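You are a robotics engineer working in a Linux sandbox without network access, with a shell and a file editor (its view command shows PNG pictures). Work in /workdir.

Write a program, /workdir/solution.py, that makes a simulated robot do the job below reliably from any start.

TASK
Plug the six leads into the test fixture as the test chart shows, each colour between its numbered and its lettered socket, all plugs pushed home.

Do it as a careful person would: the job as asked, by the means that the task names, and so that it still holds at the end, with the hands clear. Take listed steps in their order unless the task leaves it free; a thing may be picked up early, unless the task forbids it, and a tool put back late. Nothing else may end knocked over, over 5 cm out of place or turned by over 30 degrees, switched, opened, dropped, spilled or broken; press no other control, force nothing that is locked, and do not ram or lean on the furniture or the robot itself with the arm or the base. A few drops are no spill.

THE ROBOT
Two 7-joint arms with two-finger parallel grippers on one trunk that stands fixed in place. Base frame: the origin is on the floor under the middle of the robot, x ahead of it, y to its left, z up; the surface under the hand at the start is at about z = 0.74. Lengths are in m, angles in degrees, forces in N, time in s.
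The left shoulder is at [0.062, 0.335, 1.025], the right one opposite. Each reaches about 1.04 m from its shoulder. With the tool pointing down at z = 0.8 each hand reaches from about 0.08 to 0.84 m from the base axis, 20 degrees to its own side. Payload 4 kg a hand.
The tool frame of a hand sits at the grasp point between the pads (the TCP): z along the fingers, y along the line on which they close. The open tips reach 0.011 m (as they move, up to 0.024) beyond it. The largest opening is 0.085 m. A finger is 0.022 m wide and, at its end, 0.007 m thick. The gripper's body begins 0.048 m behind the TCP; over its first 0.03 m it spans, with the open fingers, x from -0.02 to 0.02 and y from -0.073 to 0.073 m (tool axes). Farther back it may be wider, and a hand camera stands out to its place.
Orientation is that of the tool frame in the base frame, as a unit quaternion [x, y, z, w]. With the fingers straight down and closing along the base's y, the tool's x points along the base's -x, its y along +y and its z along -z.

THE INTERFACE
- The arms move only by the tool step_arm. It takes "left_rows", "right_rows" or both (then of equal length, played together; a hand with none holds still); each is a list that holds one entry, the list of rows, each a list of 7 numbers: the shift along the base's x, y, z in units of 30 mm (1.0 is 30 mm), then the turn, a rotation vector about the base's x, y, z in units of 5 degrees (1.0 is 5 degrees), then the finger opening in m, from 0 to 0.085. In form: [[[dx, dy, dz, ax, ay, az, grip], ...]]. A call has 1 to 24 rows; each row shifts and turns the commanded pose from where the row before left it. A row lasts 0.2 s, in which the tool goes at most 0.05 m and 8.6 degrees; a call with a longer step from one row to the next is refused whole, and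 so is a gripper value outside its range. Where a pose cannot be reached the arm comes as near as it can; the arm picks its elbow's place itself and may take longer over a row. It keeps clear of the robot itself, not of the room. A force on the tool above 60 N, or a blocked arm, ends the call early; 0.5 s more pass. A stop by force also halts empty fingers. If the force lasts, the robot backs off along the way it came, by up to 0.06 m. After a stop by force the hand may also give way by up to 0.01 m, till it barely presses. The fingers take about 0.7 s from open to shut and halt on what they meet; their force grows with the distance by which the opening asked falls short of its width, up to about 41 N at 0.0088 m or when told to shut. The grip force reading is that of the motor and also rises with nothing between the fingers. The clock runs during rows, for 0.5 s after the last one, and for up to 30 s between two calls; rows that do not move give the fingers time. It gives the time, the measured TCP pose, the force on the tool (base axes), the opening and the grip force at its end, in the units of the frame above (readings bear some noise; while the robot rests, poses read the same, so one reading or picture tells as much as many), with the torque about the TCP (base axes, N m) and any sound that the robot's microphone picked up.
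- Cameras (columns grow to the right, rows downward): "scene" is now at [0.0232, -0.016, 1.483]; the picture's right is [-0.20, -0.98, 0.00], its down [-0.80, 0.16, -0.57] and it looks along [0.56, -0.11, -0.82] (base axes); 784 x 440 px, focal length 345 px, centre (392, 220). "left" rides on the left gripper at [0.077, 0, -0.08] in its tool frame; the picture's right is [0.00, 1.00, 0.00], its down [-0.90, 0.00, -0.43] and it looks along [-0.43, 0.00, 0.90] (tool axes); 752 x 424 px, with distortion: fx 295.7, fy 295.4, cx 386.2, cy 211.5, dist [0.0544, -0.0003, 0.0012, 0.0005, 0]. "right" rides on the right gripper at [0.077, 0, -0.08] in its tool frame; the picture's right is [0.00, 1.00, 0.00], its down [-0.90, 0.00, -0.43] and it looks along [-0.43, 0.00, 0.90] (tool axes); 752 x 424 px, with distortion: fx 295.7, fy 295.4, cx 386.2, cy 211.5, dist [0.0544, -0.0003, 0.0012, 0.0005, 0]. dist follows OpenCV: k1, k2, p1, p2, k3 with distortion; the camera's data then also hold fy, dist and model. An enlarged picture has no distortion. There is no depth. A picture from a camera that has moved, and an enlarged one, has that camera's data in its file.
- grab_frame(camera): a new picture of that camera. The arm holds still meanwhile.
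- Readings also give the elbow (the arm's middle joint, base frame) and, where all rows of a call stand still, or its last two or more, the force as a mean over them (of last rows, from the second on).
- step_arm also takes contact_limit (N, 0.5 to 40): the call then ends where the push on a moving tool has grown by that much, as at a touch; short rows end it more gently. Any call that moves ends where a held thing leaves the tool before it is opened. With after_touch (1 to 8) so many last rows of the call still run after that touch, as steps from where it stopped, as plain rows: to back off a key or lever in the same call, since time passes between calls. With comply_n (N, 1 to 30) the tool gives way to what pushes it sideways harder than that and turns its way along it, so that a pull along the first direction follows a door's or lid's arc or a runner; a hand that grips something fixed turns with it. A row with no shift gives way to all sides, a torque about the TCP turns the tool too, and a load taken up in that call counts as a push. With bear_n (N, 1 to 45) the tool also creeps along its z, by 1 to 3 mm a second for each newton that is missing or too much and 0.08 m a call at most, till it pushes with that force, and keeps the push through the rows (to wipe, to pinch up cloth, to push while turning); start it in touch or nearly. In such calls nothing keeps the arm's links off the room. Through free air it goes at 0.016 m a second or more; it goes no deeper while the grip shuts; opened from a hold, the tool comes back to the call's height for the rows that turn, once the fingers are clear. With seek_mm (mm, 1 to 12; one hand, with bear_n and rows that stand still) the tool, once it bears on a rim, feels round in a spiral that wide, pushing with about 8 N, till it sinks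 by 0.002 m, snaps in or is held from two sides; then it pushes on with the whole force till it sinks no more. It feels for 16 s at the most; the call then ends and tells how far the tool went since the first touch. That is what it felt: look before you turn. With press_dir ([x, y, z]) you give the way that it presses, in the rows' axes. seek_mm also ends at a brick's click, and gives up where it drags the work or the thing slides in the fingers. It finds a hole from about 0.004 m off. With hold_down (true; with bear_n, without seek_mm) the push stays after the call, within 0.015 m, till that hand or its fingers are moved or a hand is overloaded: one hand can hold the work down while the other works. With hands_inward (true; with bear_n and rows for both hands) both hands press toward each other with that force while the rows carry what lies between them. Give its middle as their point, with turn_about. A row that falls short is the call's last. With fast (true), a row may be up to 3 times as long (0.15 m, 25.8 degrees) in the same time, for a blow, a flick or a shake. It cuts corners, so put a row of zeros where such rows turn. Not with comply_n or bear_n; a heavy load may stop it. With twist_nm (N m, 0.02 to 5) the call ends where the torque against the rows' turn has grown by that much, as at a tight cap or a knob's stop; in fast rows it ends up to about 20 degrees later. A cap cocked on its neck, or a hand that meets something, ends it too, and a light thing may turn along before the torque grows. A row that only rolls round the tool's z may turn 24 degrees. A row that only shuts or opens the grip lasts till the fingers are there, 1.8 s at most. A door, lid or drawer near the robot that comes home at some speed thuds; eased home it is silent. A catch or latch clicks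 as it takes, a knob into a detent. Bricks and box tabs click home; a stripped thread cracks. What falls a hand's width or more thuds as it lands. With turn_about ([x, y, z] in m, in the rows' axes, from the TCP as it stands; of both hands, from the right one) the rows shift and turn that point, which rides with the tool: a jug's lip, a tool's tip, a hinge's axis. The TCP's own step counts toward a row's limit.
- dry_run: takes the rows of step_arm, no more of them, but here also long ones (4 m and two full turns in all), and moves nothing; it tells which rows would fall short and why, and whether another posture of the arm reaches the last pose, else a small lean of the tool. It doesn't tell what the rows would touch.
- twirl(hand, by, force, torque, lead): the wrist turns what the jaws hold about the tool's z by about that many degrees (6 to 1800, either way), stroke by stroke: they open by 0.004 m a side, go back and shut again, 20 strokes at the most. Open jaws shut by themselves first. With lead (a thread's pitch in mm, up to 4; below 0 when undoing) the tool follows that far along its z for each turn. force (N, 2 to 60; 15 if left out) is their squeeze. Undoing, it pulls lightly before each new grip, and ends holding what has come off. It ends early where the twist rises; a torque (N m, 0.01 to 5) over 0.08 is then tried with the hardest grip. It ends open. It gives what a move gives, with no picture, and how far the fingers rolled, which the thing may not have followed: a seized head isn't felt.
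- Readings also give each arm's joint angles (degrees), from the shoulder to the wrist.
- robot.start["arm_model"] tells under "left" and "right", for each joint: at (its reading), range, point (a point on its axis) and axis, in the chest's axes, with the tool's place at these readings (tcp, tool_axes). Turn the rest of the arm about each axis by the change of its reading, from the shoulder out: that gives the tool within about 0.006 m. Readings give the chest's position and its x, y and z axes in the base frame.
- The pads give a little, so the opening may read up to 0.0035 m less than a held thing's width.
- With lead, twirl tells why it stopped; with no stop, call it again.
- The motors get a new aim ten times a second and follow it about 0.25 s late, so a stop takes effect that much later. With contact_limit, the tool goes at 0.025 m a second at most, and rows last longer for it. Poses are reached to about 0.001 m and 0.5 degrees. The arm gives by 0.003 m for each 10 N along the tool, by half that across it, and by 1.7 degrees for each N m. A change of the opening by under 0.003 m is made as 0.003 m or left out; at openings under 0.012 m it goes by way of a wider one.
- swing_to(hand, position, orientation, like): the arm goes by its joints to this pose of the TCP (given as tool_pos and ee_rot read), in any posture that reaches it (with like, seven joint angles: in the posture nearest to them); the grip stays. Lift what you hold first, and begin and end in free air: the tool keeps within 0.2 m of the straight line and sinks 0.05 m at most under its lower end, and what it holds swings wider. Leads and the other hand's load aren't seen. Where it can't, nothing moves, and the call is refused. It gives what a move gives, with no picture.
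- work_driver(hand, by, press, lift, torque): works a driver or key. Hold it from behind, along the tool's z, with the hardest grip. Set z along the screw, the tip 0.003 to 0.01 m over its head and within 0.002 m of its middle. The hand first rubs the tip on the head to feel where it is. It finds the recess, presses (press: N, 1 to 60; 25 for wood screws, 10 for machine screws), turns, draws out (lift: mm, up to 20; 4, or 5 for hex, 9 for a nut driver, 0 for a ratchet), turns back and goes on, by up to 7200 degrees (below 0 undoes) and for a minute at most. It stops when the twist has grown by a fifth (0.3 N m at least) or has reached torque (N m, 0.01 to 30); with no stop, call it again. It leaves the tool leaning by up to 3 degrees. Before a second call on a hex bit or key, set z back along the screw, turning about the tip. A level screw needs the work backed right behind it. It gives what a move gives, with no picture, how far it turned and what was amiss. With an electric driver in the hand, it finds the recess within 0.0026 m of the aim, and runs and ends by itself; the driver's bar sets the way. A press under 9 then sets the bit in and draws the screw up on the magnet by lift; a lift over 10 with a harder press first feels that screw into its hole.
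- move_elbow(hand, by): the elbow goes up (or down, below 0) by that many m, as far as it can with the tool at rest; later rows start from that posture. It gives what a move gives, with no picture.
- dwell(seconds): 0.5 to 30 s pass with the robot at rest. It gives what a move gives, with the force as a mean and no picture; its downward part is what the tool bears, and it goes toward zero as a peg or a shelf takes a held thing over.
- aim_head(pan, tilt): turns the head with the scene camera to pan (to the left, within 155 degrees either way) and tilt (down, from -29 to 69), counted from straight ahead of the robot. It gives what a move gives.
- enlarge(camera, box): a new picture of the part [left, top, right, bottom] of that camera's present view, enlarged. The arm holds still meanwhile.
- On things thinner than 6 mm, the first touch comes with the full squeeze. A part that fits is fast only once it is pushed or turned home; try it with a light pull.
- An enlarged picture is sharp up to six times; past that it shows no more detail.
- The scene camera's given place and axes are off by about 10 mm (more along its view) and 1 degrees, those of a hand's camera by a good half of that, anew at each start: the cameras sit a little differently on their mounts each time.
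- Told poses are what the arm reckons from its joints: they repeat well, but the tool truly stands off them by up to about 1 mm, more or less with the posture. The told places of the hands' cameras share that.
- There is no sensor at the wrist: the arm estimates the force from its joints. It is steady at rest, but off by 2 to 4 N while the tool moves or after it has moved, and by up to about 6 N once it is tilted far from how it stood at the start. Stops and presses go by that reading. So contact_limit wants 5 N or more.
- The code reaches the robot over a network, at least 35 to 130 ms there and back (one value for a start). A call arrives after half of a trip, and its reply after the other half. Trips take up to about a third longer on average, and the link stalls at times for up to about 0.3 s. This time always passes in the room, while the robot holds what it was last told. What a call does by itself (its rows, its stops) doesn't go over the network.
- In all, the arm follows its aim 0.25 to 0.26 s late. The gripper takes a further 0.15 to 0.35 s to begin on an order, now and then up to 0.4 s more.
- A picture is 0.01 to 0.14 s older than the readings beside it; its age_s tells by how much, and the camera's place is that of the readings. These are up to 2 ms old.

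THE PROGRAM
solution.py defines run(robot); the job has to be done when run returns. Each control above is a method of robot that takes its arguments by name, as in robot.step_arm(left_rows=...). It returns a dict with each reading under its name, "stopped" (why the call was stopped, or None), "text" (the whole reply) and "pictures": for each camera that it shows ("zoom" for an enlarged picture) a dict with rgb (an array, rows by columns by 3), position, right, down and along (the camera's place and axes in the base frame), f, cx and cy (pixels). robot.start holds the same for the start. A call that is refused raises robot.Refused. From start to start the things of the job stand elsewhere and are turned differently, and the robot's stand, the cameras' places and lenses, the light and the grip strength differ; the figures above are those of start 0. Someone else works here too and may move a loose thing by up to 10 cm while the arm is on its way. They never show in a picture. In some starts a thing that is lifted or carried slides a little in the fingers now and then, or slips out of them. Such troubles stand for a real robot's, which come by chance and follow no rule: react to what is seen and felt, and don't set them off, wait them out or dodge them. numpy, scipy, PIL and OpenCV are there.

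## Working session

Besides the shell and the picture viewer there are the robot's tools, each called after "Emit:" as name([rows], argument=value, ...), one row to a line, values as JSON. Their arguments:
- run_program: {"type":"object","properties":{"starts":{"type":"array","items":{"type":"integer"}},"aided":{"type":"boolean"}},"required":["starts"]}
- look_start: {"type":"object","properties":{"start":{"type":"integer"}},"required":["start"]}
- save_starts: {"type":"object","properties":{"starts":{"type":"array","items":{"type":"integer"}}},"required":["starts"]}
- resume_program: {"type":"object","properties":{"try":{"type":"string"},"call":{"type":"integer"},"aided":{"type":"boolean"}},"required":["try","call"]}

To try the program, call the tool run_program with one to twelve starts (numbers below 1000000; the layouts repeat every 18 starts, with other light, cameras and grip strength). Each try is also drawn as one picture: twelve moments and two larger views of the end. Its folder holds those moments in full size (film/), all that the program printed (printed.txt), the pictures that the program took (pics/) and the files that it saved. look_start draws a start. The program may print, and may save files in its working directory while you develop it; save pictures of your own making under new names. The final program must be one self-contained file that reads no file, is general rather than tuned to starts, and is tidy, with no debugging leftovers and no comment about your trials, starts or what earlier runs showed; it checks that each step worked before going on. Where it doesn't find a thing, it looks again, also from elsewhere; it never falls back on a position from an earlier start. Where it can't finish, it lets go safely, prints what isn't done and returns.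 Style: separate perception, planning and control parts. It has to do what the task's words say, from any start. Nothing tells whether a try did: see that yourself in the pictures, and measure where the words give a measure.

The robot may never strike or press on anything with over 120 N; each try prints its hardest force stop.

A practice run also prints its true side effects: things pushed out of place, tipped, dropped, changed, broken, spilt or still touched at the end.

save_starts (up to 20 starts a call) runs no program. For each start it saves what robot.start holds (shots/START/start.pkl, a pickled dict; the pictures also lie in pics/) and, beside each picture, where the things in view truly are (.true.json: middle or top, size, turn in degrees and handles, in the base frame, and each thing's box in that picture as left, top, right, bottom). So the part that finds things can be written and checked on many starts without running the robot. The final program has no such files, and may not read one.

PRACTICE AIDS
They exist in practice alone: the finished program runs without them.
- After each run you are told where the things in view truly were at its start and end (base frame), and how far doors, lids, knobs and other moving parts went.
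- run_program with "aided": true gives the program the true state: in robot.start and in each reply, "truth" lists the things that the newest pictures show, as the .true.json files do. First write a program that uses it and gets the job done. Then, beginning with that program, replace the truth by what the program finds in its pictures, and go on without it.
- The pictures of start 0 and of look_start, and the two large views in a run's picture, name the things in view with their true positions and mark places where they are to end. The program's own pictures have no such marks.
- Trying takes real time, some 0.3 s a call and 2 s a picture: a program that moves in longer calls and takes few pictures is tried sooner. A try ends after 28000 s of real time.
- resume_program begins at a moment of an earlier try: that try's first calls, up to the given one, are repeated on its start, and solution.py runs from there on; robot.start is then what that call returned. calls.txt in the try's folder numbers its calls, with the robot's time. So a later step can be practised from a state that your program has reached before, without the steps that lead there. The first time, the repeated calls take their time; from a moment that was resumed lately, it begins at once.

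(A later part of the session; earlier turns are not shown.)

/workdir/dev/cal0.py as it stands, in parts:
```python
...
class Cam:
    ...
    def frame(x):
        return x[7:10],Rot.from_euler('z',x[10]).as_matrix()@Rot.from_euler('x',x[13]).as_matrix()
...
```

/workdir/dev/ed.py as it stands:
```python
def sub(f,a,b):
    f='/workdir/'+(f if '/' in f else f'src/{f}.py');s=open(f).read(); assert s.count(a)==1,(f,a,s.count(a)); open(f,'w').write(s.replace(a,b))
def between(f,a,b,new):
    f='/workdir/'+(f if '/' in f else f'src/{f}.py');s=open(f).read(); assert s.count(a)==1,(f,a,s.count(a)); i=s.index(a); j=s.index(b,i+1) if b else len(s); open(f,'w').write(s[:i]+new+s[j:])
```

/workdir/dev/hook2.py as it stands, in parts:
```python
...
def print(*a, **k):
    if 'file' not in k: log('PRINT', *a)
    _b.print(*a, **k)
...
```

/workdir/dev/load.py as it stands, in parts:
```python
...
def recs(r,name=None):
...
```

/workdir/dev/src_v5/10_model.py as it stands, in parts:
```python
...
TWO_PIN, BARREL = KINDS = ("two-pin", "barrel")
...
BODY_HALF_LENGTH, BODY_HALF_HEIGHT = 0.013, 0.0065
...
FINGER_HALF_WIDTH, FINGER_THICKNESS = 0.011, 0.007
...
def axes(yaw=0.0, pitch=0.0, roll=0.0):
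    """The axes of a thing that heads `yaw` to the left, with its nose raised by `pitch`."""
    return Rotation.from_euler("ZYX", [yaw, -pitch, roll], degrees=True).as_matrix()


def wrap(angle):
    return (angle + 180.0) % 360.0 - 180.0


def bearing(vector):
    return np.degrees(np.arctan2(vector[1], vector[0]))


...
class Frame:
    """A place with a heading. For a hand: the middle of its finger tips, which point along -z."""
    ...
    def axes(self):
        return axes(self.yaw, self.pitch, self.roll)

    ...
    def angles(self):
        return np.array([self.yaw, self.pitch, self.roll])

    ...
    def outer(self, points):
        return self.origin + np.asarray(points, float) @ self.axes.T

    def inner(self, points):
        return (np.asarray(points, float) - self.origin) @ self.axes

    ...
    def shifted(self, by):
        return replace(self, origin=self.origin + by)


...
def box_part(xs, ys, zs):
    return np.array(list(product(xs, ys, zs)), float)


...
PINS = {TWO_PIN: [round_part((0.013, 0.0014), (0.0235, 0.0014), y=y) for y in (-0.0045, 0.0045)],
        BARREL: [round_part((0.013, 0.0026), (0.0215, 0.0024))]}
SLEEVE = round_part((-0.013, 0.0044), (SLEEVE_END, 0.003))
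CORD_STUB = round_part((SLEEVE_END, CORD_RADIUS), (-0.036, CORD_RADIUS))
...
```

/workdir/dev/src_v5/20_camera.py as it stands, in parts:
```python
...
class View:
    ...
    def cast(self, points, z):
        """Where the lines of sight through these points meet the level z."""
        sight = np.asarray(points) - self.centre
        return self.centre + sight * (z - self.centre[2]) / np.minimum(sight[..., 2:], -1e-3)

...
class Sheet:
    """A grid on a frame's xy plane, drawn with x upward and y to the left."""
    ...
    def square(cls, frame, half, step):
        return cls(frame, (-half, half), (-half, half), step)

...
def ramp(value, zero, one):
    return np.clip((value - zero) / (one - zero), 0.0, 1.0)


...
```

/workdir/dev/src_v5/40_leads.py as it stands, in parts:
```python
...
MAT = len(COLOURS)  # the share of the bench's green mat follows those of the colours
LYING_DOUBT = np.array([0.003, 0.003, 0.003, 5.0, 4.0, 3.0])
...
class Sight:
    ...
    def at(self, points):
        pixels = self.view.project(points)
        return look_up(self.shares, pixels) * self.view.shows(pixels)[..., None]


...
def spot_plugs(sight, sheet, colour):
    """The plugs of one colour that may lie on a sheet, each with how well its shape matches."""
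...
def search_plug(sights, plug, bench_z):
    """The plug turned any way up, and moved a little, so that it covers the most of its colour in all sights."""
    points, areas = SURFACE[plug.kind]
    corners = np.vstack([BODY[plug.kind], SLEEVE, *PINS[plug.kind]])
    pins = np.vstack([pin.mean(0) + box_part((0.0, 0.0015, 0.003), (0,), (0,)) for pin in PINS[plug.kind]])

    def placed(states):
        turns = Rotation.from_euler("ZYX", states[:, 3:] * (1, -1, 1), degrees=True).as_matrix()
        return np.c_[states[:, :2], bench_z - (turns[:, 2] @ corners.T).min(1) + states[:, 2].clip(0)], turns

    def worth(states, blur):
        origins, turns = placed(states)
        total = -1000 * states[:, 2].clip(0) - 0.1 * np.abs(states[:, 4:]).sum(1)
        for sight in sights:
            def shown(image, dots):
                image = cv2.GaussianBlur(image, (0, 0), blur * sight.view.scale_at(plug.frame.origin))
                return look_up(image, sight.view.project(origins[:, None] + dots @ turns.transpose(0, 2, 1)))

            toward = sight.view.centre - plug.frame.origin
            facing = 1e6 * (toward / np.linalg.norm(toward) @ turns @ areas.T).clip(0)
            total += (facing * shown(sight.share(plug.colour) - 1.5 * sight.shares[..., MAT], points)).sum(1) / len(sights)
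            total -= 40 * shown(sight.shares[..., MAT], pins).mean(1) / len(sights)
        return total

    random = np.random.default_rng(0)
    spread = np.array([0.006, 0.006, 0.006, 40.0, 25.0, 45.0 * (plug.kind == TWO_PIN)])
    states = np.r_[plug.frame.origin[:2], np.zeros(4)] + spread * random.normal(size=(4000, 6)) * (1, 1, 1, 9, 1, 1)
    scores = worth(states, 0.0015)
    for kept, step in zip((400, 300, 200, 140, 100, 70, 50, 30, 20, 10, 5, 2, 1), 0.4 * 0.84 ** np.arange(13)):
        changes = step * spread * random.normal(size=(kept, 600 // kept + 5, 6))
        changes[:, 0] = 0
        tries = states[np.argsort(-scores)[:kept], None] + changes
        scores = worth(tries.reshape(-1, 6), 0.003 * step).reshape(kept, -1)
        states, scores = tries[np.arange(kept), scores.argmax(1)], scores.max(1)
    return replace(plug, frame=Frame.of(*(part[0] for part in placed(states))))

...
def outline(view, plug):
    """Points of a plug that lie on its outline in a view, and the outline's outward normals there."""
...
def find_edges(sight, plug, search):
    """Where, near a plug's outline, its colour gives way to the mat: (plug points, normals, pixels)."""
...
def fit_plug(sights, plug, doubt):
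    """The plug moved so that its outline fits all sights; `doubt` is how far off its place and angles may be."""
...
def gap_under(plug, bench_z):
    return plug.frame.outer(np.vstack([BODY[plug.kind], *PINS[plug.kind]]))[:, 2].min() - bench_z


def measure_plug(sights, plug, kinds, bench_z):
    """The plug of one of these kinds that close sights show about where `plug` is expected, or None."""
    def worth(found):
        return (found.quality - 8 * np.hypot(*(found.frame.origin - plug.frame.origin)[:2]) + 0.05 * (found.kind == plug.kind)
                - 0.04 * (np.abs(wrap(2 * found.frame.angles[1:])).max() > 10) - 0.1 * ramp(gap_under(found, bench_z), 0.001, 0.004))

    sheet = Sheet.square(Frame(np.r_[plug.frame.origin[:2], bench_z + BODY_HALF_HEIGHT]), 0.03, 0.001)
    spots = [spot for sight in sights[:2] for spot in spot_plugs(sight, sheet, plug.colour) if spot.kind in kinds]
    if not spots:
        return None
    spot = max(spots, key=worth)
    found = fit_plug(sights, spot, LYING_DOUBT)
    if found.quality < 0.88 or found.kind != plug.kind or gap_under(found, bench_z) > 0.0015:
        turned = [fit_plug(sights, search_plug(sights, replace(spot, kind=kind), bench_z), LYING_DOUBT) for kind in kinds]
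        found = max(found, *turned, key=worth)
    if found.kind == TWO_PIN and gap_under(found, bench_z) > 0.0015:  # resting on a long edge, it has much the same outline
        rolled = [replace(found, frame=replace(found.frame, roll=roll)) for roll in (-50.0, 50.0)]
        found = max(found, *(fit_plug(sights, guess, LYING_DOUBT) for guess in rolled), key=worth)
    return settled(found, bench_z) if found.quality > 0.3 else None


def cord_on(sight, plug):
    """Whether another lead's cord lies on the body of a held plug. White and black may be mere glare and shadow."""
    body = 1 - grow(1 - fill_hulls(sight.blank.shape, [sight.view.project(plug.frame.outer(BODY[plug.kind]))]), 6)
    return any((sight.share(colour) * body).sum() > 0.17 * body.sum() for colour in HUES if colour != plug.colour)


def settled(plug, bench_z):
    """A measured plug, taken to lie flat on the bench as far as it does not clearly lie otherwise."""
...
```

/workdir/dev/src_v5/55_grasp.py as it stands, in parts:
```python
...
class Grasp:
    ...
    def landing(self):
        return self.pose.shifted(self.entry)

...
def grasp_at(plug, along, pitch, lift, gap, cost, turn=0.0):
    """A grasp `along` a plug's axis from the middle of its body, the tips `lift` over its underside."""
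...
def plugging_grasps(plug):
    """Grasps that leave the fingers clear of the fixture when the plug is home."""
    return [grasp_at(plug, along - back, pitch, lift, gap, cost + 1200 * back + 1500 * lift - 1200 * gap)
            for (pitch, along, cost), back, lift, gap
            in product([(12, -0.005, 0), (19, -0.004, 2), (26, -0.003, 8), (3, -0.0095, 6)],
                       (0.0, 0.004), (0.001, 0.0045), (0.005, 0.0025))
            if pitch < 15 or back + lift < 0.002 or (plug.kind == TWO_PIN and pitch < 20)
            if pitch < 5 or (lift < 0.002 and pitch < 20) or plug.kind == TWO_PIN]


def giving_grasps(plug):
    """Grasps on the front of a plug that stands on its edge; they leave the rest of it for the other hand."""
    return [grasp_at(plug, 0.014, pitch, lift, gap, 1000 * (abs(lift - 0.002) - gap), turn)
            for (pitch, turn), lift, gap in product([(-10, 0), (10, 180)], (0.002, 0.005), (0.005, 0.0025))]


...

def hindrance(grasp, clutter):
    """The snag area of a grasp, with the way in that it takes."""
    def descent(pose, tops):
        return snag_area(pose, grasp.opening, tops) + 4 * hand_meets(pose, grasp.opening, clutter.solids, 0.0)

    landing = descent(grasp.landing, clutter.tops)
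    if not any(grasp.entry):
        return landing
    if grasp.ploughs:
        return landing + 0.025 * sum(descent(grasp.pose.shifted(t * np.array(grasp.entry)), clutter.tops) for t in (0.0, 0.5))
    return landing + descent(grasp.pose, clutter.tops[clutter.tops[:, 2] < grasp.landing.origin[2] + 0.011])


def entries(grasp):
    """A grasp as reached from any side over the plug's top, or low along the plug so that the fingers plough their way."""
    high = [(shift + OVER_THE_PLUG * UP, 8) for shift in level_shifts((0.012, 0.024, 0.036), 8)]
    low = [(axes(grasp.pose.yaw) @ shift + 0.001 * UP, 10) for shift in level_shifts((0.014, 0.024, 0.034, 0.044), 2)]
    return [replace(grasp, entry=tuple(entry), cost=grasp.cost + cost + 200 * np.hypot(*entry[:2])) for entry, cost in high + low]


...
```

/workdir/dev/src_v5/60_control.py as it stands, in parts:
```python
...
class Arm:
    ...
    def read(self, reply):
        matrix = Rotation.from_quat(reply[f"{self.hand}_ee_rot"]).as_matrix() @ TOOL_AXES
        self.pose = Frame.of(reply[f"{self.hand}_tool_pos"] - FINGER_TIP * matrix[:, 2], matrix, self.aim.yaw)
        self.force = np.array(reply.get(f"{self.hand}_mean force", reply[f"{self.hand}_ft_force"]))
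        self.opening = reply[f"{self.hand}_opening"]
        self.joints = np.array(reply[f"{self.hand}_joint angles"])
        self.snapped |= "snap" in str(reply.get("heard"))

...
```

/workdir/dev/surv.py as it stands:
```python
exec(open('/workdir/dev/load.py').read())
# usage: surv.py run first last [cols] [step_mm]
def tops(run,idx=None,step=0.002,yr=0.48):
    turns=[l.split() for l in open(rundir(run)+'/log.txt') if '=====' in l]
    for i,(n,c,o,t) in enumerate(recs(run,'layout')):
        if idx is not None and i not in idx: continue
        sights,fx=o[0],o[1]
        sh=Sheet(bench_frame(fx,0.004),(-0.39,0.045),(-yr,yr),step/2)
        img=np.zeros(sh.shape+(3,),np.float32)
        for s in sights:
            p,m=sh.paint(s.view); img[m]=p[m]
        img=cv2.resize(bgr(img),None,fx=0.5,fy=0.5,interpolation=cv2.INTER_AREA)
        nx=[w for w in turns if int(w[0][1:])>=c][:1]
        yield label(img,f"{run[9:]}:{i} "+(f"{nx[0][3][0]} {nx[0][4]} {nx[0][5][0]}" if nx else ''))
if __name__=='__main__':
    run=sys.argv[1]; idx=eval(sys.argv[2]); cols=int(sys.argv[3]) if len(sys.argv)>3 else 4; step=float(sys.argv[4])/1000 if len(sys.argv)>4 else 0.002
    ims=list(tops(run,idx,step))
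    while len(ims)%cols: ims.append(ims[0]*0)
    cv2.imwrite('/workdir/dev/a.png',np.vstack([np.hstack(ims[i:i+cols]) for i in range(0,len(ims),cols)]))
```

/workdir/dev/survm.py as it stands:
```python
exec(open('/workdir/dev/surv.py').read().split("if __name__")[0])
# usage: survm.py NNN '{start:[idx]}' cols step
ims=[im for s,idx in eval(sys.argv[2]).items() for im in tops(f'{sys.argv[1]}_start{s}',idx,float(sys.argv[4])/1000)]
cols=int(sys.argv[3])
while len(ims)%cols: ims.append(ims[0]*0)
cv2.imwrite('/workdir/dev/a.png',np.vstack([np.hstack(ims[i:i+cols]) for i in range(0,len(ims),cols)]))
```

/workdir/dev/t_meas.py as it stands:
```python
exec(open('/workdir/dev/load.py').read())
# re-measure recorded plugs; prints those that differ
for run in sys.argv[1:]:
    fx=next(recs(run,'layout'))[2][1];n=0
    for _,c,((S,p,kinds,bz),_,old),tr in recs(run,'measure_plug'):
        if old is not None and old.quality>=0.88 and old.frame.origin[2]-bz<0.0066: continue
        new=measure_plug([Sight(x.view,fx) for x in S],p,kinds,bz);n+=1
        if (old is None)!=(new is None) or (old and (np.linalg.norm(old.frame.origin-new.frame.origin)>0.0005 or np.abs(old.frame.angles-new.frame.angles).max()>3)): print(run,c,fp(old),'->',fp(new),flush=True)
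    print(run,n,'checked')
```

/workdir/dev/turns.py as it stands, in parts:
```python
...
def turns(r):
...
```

View /workdir/dev/a.png

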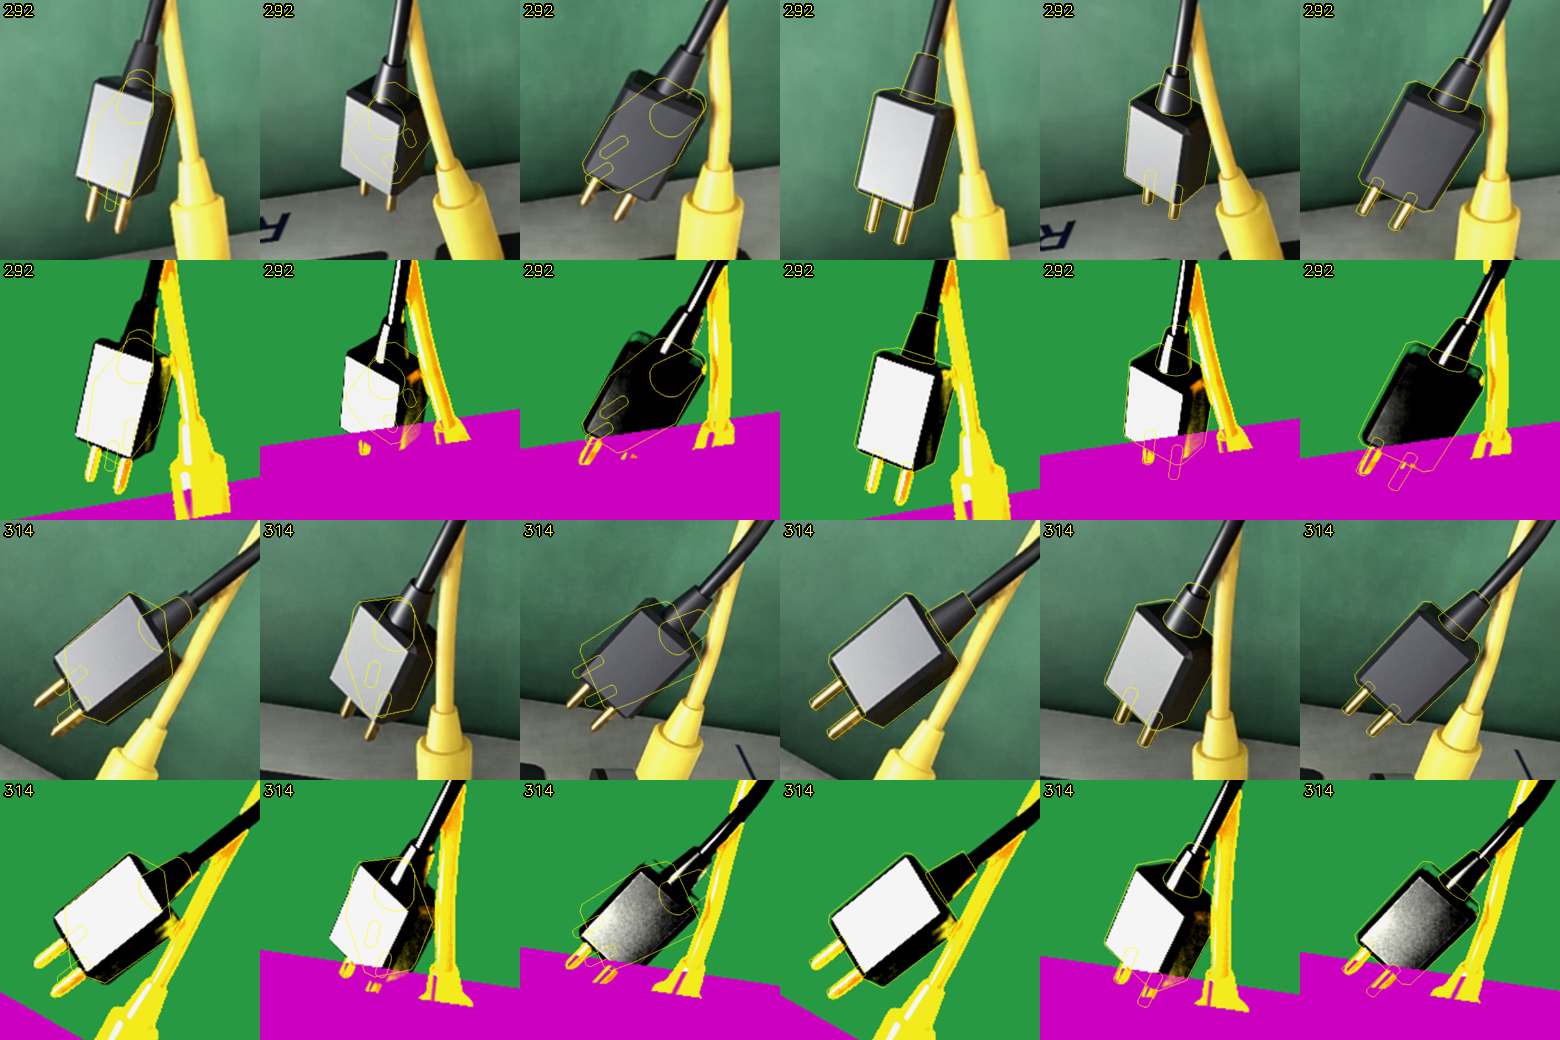

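```bash
cd /workdir; python3 - <<'E'
exec(open('/workdir/dev/ed.py').read())
sub('40_leads','''        total = -1000 * states[:, 2].clip(0) - 0.1''','''        total = -1000 * states[:, 2].clip(0, 0.012) - 0.1''')
sub('40_leads','''    states = np.r_[plug.frame.origin[:2], np.zeros(4)] + spread * random.normal(size=(4000, 6)) * (1, 1, 1, 9, 1, 1)
''','''    seeds = [np.r_[sight.view.cast(plug.frame.origin, plug.frame.origin[2] + height)[:2], height, np.zeros(3)]
             for sight, height in product(sights[:2], (0.0, 0.0, 0.0, 0.0, 0.012, 0.024, 0.036, 0.048))]  # it may hang on a cord
    states = np.repeat(seeds, 500, axis=0) + spread * random.normal(size=(500 * len(seeds), 6)) * (1, 1, 1, 9, 1, 1)
''')
between('40_leads','def measure_plug(','def cord_on(','''def snugness(sight, plug):
    """The share of a plug's outline that has an edge right on it, less the share of its pins that lies on bare mat."""
    pins = np.vstack([pin.mean(0) + box_part((0.0, 0.0015, 0.003), (0,), (0,)) for pin in PINS[plug.kind]])
    on_edges = len(find_edges(sight, plug, 0.0003)[0]) / max(len(outline(sight.view, plug)[0]), 1)
    return on_edges - sight.at(plug.frame.outer(pins)[None])[..., MAT].mean()


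def measure_plug(sights, plug, kinds, bench_z):
    """The plug of one of these kinds that close sights show about where `plug` is expected, or None."""
    def promise(found):
        return found.quality - 8 * np.hypot(*(found.frame.origin - plug.frame.origin)[:2]) + 0.05 * (found.kind == plug.kind)

    def worth(found):
        return (promise(found) + 0.2 * np.mean([snugness(sight, found) for sight in sights])
                - 0.04 * (np.abs(wrap(2 * found.frame.angles[1:])).max() > 10) - 0.1 * ramp(gap_under(found, bench_z), 0.001, 0.004))

    sheet = Sheet.square(Frame(np.r_[plug.frame.origin[:2], bench_z + BODY_HALF_HEIGHT]), 0.03, 0.001)
    spots = [spot for sight in sights[:2] for spot in spot_plugs(sight, sheet, plug.colour) if spot.kind in kinds]
    if not spots:
        return None
    spot = max(spots, key=promise)
    found = fit_plug(sights, spot, LYING_DOUBT)
    if found.quality < 0.88 or found.kind != plug.kind or gap_under(found, bench_z) > 0.0015:
        turned = [fit_plug(sights, search_plug(sights, replace(spot, kind=kind), bench_z), LYING_DOUBT) for kind in kinds]
        found = max(found, *turned, key=worth)
    if gap_under(found, bench_z) > 0.0015:  # with nothing under it to go by, other tilts give much the same outline
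        tilts = product({0.0, round(found.frame.pitch, -1)}, (-50.0, -20.0, 20.0, 50.0) if found.kind == TWO_PIN else (0.0,))
        guesses = [replace(found, frame=replace(found.frame, pitch=pitch, roll=roll)) for pitch, roll in tilts]
        found = max(found, *(fit_plug(sights, guess, LYING_DOUBT) for guess in guesses), key=worth)
    return settled(found, bench_z) if found.quality > 0.3 else None


''')
sub('40_leads','''    pins = np.vstack([pin.mean(0) + box_part((0.0, 0.0015, 0.003), (0,), (0,)) for pin in PINS[plug.kind]])
    on_edges''','''    on_edges''')
sub('40_leads','sight.at(plug.frame.outer(pins)[None])','sight.at(plug.frame.outer(PIN_MIDDLES[plug.kind])[None])')
sub('40_leads','''    pins = np.vstack([pin.mean(0) + box_part((0.0, 0.0015, 0.003), (0,), (0,)) for pin in PINS[plug.kind]])
''','')
sub('40_leads','shown(sight.shares[..., MAT], pins)','shown(sight.shares[..., MAT], PIN_MIDDLES[plug.kind])')
sub('10_model','''SLEEVE = round_part''','''PIN_MIDDLES = {kind: np.vstack([pin.mean(0) + box_part((0.0, 0.0015, 0.003), (0,), (0,)) for pin in PINS[kind]]) for kind in KINDS}
SLEEVE = round_part''')
E
(python3 dev/t_meas.py 020_start48 020_start37 016_start7 020_start45 > /tmp/m1.txt &  python3 dev/t_meas.py 020_start43 020_start39 020_start38 016_start5 020_start41 > /tmp/m2.txt; wait); cat /tmp/m1.txt /tmp/m2.txt | sed 's/two-pin/T/g;s/barrel/B/g;s/_start/:/' | grep -v "^016:7 [5-7].. blue T.*-[45][0-9]\.[0-9]) q0.9"; cat src/57_order.py
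```

```text
020:48 292 black T (633.8 -64.8 778.6 | -17.0 -39.8 -61.3) q0.59 -> black T (631.4 -65.6 782.1 | -23.1 -1.0 -27.9) q0.71
020:48 314 black T (630.2 -66.3 781.7 | -21.5 -29.5 48.1) q0.57 -> black T (630.2 -66.2 782.6 | -23.3 -0.0 -23.4) q0.71
020:48 337 black T (633.9 -65.4 778.8 | -17.7 -36.7 -61.7) q0.58 -> black T (631.5 -65.7 781.7 | -23.5 -0.0 -23.4) q0.71
020:48 359 black T (632.3 -65.9 778.7 | -20.9 -31.3 48.7) q0.60 -> black T (631.5 -65.5 781.4 | -23.2 -0.0 -27.2) q0.71
020:48 927 black T (621.0 -41.3 760.1 | -67.5 -54.7 3.7) q0.55 -> black T (621.3 -41.5 761.1 | -62.1 -55.6 21.6) q0.57
020:48 14 checked
020:37 769 black T (509.5 -178.3 753.9 | -71.1 -13.7 61.5) q0.60 -> black T (510.7 -177.7 752.2 | -68.0 -18.5 13.8) q0.67
020:37 11 checked
016:7 16 checked
020:45 6 checked
020:43 592 blue T (413.5 -69.2 750.5 | 107.2 -0.0 -46.4) q0.97 -> blue T (413.5 -69.2 750.7 | 107.3 -0.0 -50.7) q0.97
020:43 7 checked
020:39 2 checked
020:38 7 checked
016:5 15 checked
020:41 4 checked


# ======================================================================================
# Planning: the order of the plugs
# ======================================================================================

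STRAIGHT_OUT = 0.05  # how far a seated plug's cord runs straight from the face


def cord_course(ends, seated, bend):
    """How a cord will run, seen from above: as a V with its tip near `bend`. Gives points along each half."""
    roots = ends - np.outer(seated, (STRAIGHT_OUT, 0))
    half = (roots[0] - roots[1]) / 2 + 1e-6
    focus = np.linalg.norm(half)
    arm = max((CORD_LENGTH - STRAIGHT_OUT * sum(seated)) / 2 + BODY_HALF_LENGTH, focus)
    turn = np.linspace(0, 2 * np.pi, 72, endpoint=False)[:, None]
    tips = roots.mean(0) + (arm * np.cos(turn) * half + np.sqrt(arm ** 2 - focus ** 2) * np.sin(turn) * half[::-1] * (-1, 1)) / focus
    tip = tips[np.argmin(tips[:, 0] if all(seated) else np.linalg.norm(tips - bend, axis=1))]
    return np.array([np.vstack([np.linspace(end, root, 5), np.linspace(root, tip, 30)]) for end, root in zip(ends, roots)])


def least_gap(these, those):
    return np.linalg.norm(these.reshape(-1, 1, 2) - those.reshape(-1, 2), axis=-1).min()


def cover(place, course):
    """How much a cord hinders the fingers at a place; less so near its socket, where it still hangs high."""
    lying = course[course[..., 0] < -0.09]
    return sum(2.0 * ramp(least_gap(place, part), 0.04, 0.012) for part in (course, lying) if part.size)


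class Order:
    """Weighs all orders of the loose plugs by how much the cords would cover and drag one another."""

    def __init__(self, planner, layout):
        plugs = layout.plugs
        self.loose = frozenset(plugs)
        self.sockets = {name: planner.seat(name, 0.0).origin[:2] for name in planner.chart}
        self.places = {name: planner.bench.inner(plug.frame.origin)[:2] for name, plug in plugs.items()}
        self.bends = {name: planner.bench.inner(layout.bend(plug, planner.other_end(plug, layout)))[:2]
                      for name, plug in plugs.items()}
        self.course, self.clash, self.remainder = (cache(part) for part in (self.course, self.clash, self.remainder))

    def course(self, colour, loose):
        """The course of a lead of which the plugs `loose` are still to do."""
        ends = [(colour, kind) for kind in KINDS]
        bend = np.mean([self.bends[name] for name in ends if name in self.bends] or [(0, 0)], axis=0)
        return cord_course(np.array([(self.places if name in loose else self.sockets)[name] for name in ends]),
                           [name not in loose for name in ends], bend)

    def clash(self, name, own_loose, colour, loose):
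        """The trouble that plugging in `name` has with the lead of one colour."""
        place, socket, end = self.places[name], self.sockets[name], KINDS.index(name[1])
        cord, course = self.course(name[0], own_loose)[end], self.course(colour, loose)
        others = [self.places[other] for other in loose if other != name]
        travel, anchored = abs(socket[1] - place[1]), len(own_loose) == 1
        partner = name[0], KINDS[1 - end]
        side = np.sign(self.sockets[partner][1] - socket[1])
        twisted = 0.0 if anchored else ramp((socket[1] - self.places[partner][1]) * side, 0.0, 1.5 * CROSSING)
        if colour == name[0] and anchored:
            return cover(place, course[1 - end]) * ramp((place[1] - self.sockets[partner][1]) * side, 1.5 * CROSSING, 0.0)
        if colour == name[0]:
            return 1.5 * twisted + 5.0 * ramp(np.linalg.norm(socket - others[0]), 0.65 * CORD_LENGTH, 0.85 * CORD_LENGTH)
        crossing = least_gap(cord, course) < 0.008
        trouble = 0.3 * sum((other[1] - place[1]) * (other[1] - socket[1]) < 0 for other in others)
        trouble += 5.0 * crossing * len(others) * travel
        if loose:
            laid_aside = socket + (-0.56 * CORD_LENGTH, 0.08 * side)  # where the partner is to wait
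            trouble += twisted ** 2 * (0.2 + 3.0 * ramp(least_gap(laid_aside, course), 0.08, 0.04))
        if len(loose) < 2:
            trouble += cover(place, course) + crossing * (0.06 + travel) * (2 if anchored else 6)
        if not anchored:
            trouble += 2.0 * sum(least_gap(other, cord) < 0.02 for other in others)
        return trouble

    def trouble(self, name, loose=None):
        """The least trouble with which the loose plugs can be plugged in, beginning with this one."""
        loose = loose or self.loose
        leads = {colour: tuple((colour, kind) for kind in KINDS if (colour, kind) in loose) for colour in COLOURS}
        return sum(self.clash(name, leads[name[0]], *lead) for lead in leads.items()) + self.remainder(loose - {name})

    def remainder(self, loose):
        return min((self.trouble(name, loose) for name in loose), default=0.0)
```

```bash
cd /workdir; (cd dev; python3 gv.py 020 '{37:[5,6,7,10,13,16,17,22],43:[7,10]}'); python3 dev/survm.py 020 '{37:[2,4,5,10,17,23],43:[7,8,14]}' 3 1.6
```

```text
(no output)
```

View /workdir/dev/b.png

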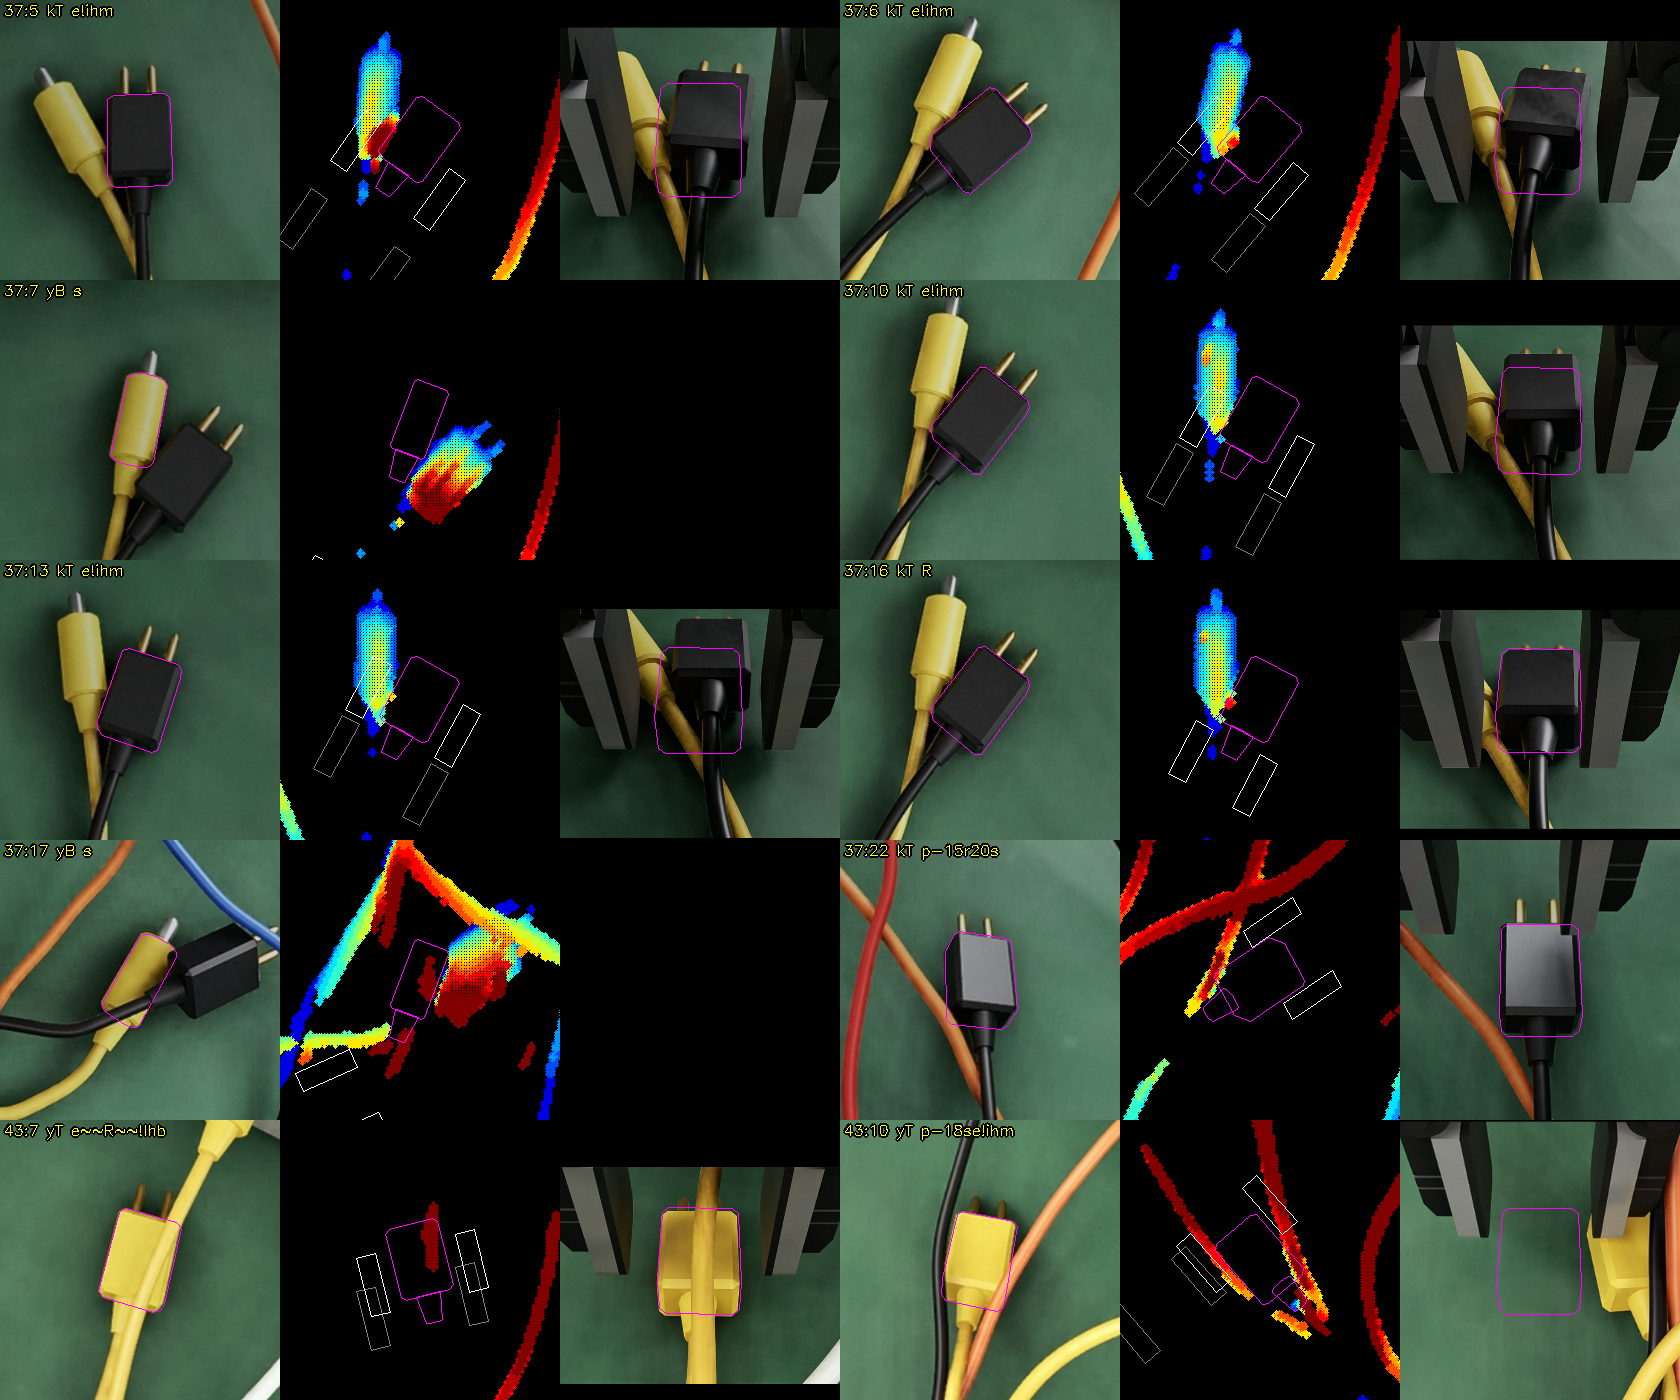

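View /workdir/dev/a.png

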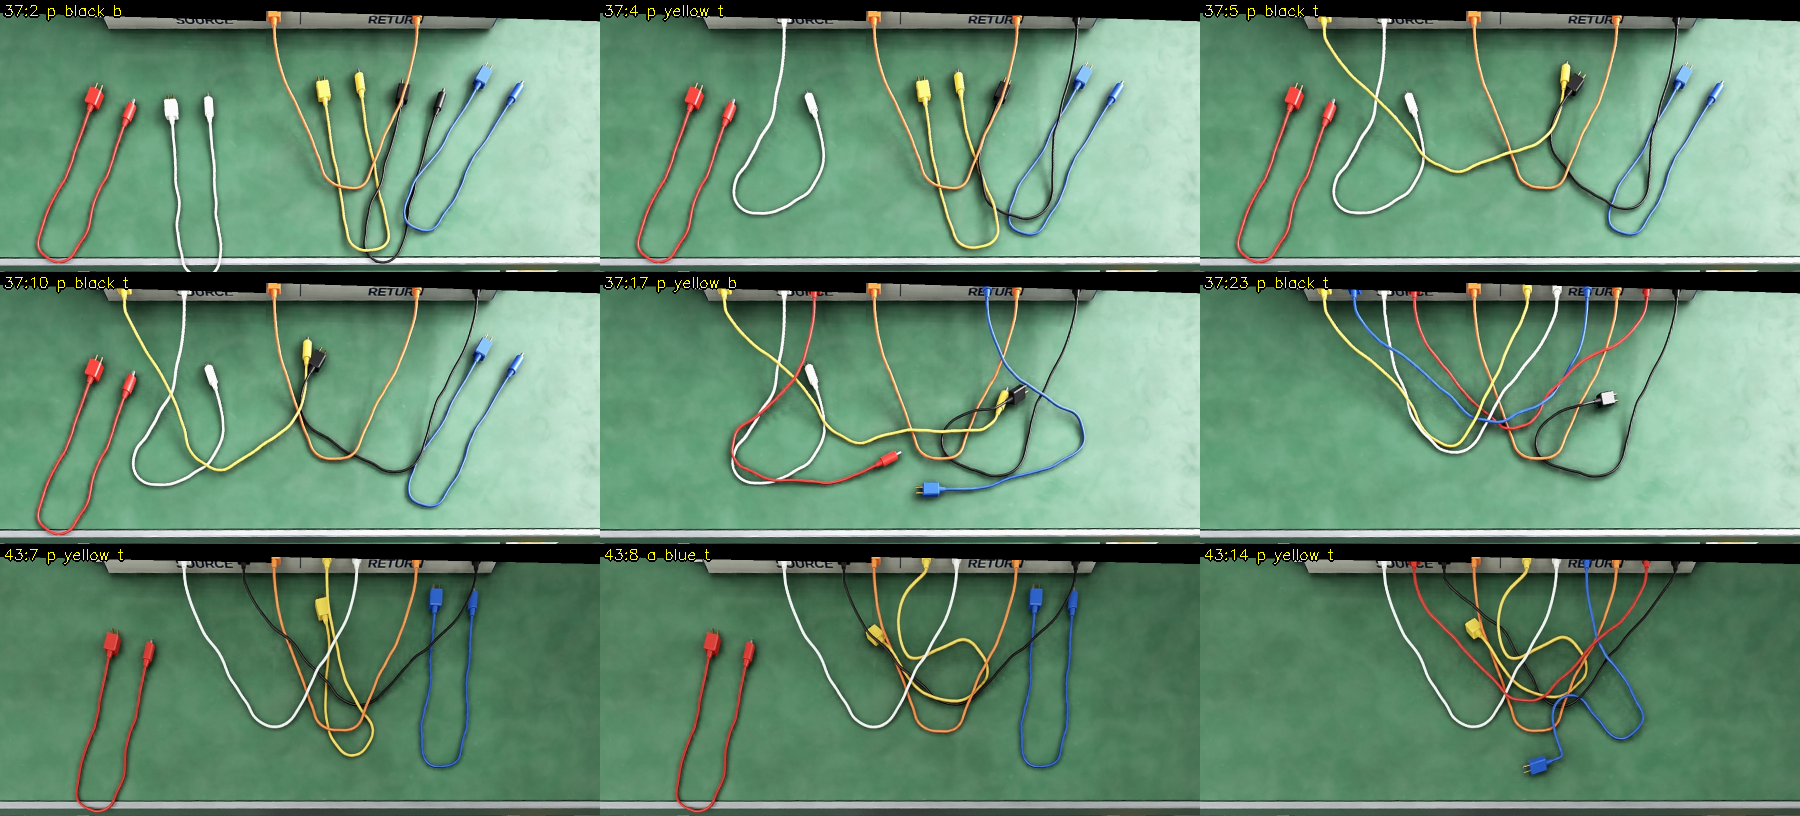

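```bash
cd /workdir
cat > dev/t_wedge.py <<'E'
exec(open('/workdir/dev/load.py').read())
import turns as TT
def wedged(grasp, solids):
    x, y, _ = Frame(grasp.pose.origin, bearing(grasp.entry)).inner(solids).T
    out = np.abs(y) - grasp.opening / 2
    met = (x > -FINGER_HALF_WIDTH) & (x < np.hypot(*grasp.entry[:2])) & (out > -0.001) & (out < FINGER_THICKNESS + 0.001)
    first = met & (x > x[met].max(initial=-1) - 0.004)
    return met.sum(), (first & (out < 0.0045)).sum(), first.sum()
for d in sorted(glob.glob('/workdir/runs/016_*')+glob.glob('/workdir/runs/020_*')):
    run=os.path.basename(d);T=TT.turns(run);cl=None
    for n,c,o,_ in recs(run,'find_clutter,grasp'):
        if n=='find_clutter': cl=o[2];continue
        plug,g=o
        if not g.ploughs: continue
        i=max(i for i,t in enumerate(T) if t['call']<=c)
        print(run[1:3],run[9:],i,T[i]['n'],T[i]['f'],'along %.0f'%(1000*np.array(g.entry)@plug.frame.axes[:,0]),'cord' if g.by_cord else '',*wedged(g,cl.solids),'|',*wedged(g,cl.tops[cl.tops[:,2]<plug.frame.origin[2]+0.006]),'|',*wedged(g,cl.tops),'h %.0f'%hindrance(g,cl))
E
cd dev; python3 t_wedge.py
```

```text
16 1 5 kT e!ihm along -24  106 22 29 | 17 6 6 | 120 15 15 h 21
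16 1 6 kT e!ihm along -24  136 21 31 | 21 8 8 | 149 10 10 h 29
16 1 7 yB e!ihm along 24  136 15 29 | 39 4 12 | 157 4 12 h 50
16 1 8 yB eR!iwt along 24  141 15 29 | 39 5 13 | 161 5 13 h 47
16 1 9 yB e!ihm along 44  150 0 11 | 26 0 7 | 249 0 11 h 35
16 11 1 kB e+ along 34  0 0 0 | 91 0 6 | 91 0 6 h 1
16 15 4 kT e+ along 34  37 0 6 | 33 0 10 | 46 0 10 h 18
16 3 8 kT e+ along -34  0 0 0 | 0 0 0 | 123 0 11 h 5
16 3 13 bT e!ihm along -44  0 0 0 | 41 0 7 | 256 21 41 h 18
16 3 14 bT e+ along -44  0 0 0 | 55 2 12 | 299 24 44 h 22
16 5 10 oB e!ihm along -44  0 0 0 | 22 5 16 | 120 5 16 h 16
16 5 11 oB e!ihm along -44  0 0 0 | 102 11 25 | 154 16 30 h 20
16 5 15 oB e!ihm along -44  0 0 0 | 28 0 7 | 191 12 21 h 27
16 5 17 oB e!ihm along -44  0 0 0 | 32 0 6 | 135 4 10 h 14
16 5 21 oB eR!iws along 44  0 0 0 | 1 1 1 | 197 0 7 h 15
16 5 23 bB ek-R!fts along 24  0 0 0 | 20 2 5 | 91 2 12 h 5
16 6 10 kT e+ along -24  0 0 0 | 0 0 0 | 103 10 23 h 7
16 7 6 kT e!ihm along -34  0 0 0 | 11 4 7 | 110 37 54 h 12
16 7 7 kT e+ along -44  0 0 0 | 54 2 5 | 203 34 49 h 17
16 9 5 kB e!ihm along 44  0 0 0 | 79 0 8 | 186 0 5 h 15
16 9 6 kB e+ along 44  0 0 0 | 38 1 12 | 191 0 5 h 9
20 37 5 kT e!ihm along -34  67 19 31 | 4 0 4 | 90 9 9 h 13
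20 37 6 kT e!ihm along -24  99 19 28 | 20 9 9 | 118 12 12 h 19
20 37 10 kT e!ihm along -24  91 21 29 | 16 8 8 | 107 11 11 h 15
20 37 13 kT e!ihm along -24  125 20 29 | 17 5 5 | 142 7 7 h 25
20 38 6 kT e+ along -34  0 0 0 | 5 0 2 | 125 1 15 h 9
20 39 4 yB e!ihm along -24  0 0 0 | 45 10 10 | 123 10 10 h 8
20 39 7 kT e+ along -24  0 0 0 | 0 0 0 | 112 0 11 h 6
20 39 15 rB p-14e!ihm along -43  0 0 0 | 33 13 13 | 125 23 36 h 8
20 41 5 yB e+ along -34  0 0 0 | 0 0 0 | 110 9 20 h 11
20 43 3 kT e+ along -14  0 0 0 | 9 5 5 | 9 5 5 h 1
20 43 16 yT p-24se along -22 cord 0 0 0 | 2 2 2 | 82 2 2 h 3
20 45 6 kB e+ along 44  0 0 0 | 76 0 8 | 192 0 7 h 13
20 46 8 yT e+ along 24  0 0 0 | 0 0 0 | 114 2 13 h 13
20 48 5 yB e+ along 14  0 0 0 | 2 0 2 | 2 0 2 h 1
20 48 9 kT p-31r49e!t0m along -12  0 0 0 | 1 1 1 | 22 7 7 h 1
20 48 22 kT p-25se~~R~~!rhb along -12 cord 0 0 0 | 14 6 7 | 33 18 19 h 1
20 49 4 kT e+ along -34  0 0 0 | 5 3 4 | 81 5 17 h 11
```

```bash
cd /workdir; python3 - <<'E'
exec(open('/workdir/dev/ed.py').read())
sub('55_grasp','''def hindrance(grasp, clutter):''','''def shoved_inward(grasp, points):
    """How many of the points that ploughing fingers meet first would be pushed toward the plug instead of away from it."""
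    x, y, _ = Frame(grasp.pose.origin, bearing(grasp.entry)).inner(points).T
    outward = np.abs(y) - grasp.opening / 2 - FINGER_THICKNESS / 2
    met = (x > -FINGER_HALF_WIDTH) & (x < np.hypot(*grasp.entry[:2])) & (np.abs(outward) < FINGER_THICKNESS / 2 + 0.001)
    return (met & (x > x[met].max(initial=-1.0) - 0.004) & (outward < 0.001)).sum()


def hindrance(grasp, clutter):''')
between('55_grasp','''    if grasp.ploughs:
        return landing +''','def entries(','''    low = clutter.tops[clutter.tops[:, 2] < grasp.landing.origin[2] + 0.011]
    if not grasp.ploughs:
        return landing + descent(grasp.pose, low)
    brushed = sum(descent(grasp.pose.shifted(t * np.array(grasp.entry)), clutter.tops) for t in (0.0, 0.5))
    return landing + 0.025 * brushed + 3 * shoved_inward(grasp, clutter.solids) + shoved_inward(grasp, low)


''')
between('55_grasp','''    return [grasp_at(plug, along - back, pitch''','def giving_grasps','''    def firm(pitch, back, lift):
        if plug.kind == TWO_PIN:
            return pitch < 15 or (pitch < 20 and back < 0.005) or back + lift < 0.002
        return back < 0.005 and (pitch < 5 or lift < 0.002 and pitch < 15 or back + lift < 0.002 and pitch < 20)

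    return [grasp_at(plug, along - back, pitch, lift, gap, cost + 1200 * back + 1500 * lift - 1200 * gap)
            for (pitch, along, cost), back, lift, gap
            in product([(12, -0.005, 0), (19, -0.004, 2), (26, -0.003, 8), (3, -0.0095, 6)],
                       (0.0, 0.004, 0.0075), (0.001, 0.0045), (0.005, 0.0025)) if firm(pitch, back, lift)]


''')
E
cat dev/t_re.py
```

```text
exec(open('/workdir/dev/t_plan.py').read().split("if __name__")[0])
# replan recorded turns with the present code: t_re.py NNN '{start:[turn]}'
import turns as TT
ims=[]
for s,ids in eval(sys.argv[2]).items():
    run=f'{sys.argv[1]}_start{s}';T=TT.turns(run);R=list(recs(run,'find_clutter,layout'))
    for i in ids:
        lo=[r for r in R if r[0]=='layout' and r[1]<=T[i]['call']][-1][2];fx=lo[1]
        (S,p,bz),_,_=[r for r in R if r[0]=='find_clutter' and r[1]>T[i]['call']][0][2]
        S=[Sight(x.view,fx) for x in S];t0=time.time();cl=find_clutter(S,p,bz);t1=time.time()
        pl=planner(s,fx,{n:HOME for n in CH if n not in lo[3]});h=pl.hands_for(p)[0]
        g0=pl.freest(h,pl.ways_in(h,p),cl,[]);direct=g0 is not None and hindrance(g0,cl)<14
        g=g0 if direct else pl.freest(h,pl.workable(h,shifting_grasps(p)+cord_grasps(cl.cord)),cl,[])
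        w=pl.way_out(h,p,g,cl,not direct)
        print(s,i,T[i]['n'],T[i]['f'],direct,g0 and round(hindrance(g0,cl)),fmt(p.frame.relate(g.pose)),round(hindrance(g,cl)),np.round(np.array(g.entry)*1000),'cord z',[round((f.origin[2]-bz)*1000) for f in cl.cord],f'{t1-t0:.1f} {time.time()-t1:.1f}s')
        sh=Sheet.square(Frame(p.frame.outer([-.015,0,0])),0.075,0.15/339);im=bgr(sh.paint(S[0].view)[0])
        cell=lambda q:np.int32(sh.cell(S[0].view.cast(q,sh.frame.origin[2])))
        for c in cell(cl.solids)[::5]: cv2.circle(im,tuple(c),0,(255,255,0),-1)
        for f in cl.cord: cv2.circle(im,tuple(cell(f.origin)),2,(255,0,255),-1)
        for pose,col in ((w,(0,255,0)),(g.landing,(0,0,0)),(g.pose,(255,255,255))):
            for k in (-1,1): cv2.polylines(im,[cv2.convexHull(np.int32(sh.cell(pose.outer(box_part((-.011,.011),(k*g.opening/2,k*(g.opening/2+.007)),(0,))))))],True,col,1)
        ims.append(label(im,f'{s}:{i} '+('direct' if direct else 'shift')+(' low' if 0<g.entry[2]<.01 else '')))
while len(ims)%5: ims.append(ims[0]*0)
cv2.imwrite('/workdir/dev/b.png',np.vstack([np.hstack(ims[i:i+5]) for i in range(0,len(ims),5)]))
```

```bash
cd /workdir; cd dev; python3 t_re.py 020 '{37:[5,6,7,10,13],39:[4,15],48:[5],43:[7],44:[7]}'
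```

```text
37 5 kT e!ihm False 30 (-42.9 -0.8 -4.2 | 3.6 -0.0 0.0) 3 [0. 0. 0.] cord z [8, 8, 7, 6, 3] 0.4 0.4s
37 6 kT e!ihm False 29 (-28.0 0.0 -3.1 | -0.0 15.0 -0.0) 0 [0. 0. 0.] cord z [8, 7, 6, 5, 4] 0.4 0.3s
37 7 yB s False 50 (-72.4 4.3 -6.5 | -10.7 -0.0 0.0) 0 [0. 0. 0.] cord z [6, 5, 4, 4, 4] 0.4 0.2s
37 10 kT e!ihm False 29 (-28.2 -0.0 -0.1 | 0.0 30.0 0.0) 6 [0. 0. 0.] cord z [8, 8, 7, 5, 5] 0.4 0.9s
37 13 kT e!ihm False 29 (-28.0 0.0 -3.1 | 0.0 15.0 0.0) 0 [0. 0. 0.] cord z [8, 8, 7, 5, 3] 0.4 0.4s
39 4 yB e!ihm True 4 (-9.5 -0.0 -1.4 | 0.0 3.0 -0.0) 4 [-16.  30.   1.] cord z [8, 8, 8, 8, 8] 0.4 0.2s
39 15 rB p-14e!ihm False 21 (-52.2 13.4 46.8 | -113.2 -5.8 13.2) 0 [0. 0. 0.] cord z [19, 26, 35, 45, 54, 64, 74] 0.4 0.3s
48 5 yB e+ True 1 (-5.0 -0.0 -3.2 | 0.0 12.0 0.0) 1 [14. -0.  1.] cord z [6, 5, 2] 0.4 0.1s
43 7 yT e~~R~~!lhb True 1 (-17.0 -0.0 -4.9 | 0.0 3.0 -0.0) 1 [0. 0. 0.] cord z [6, 6, 5, 4, 3] 0.4 0.1s
44 7 wT se False 59 (-43.0 0.0 -6.0 | 2.9 -0.0 0.0) 0 [-17.  17.  14.] cord z [6, 6, 5, 4, 3] 0.4 0.8s
```

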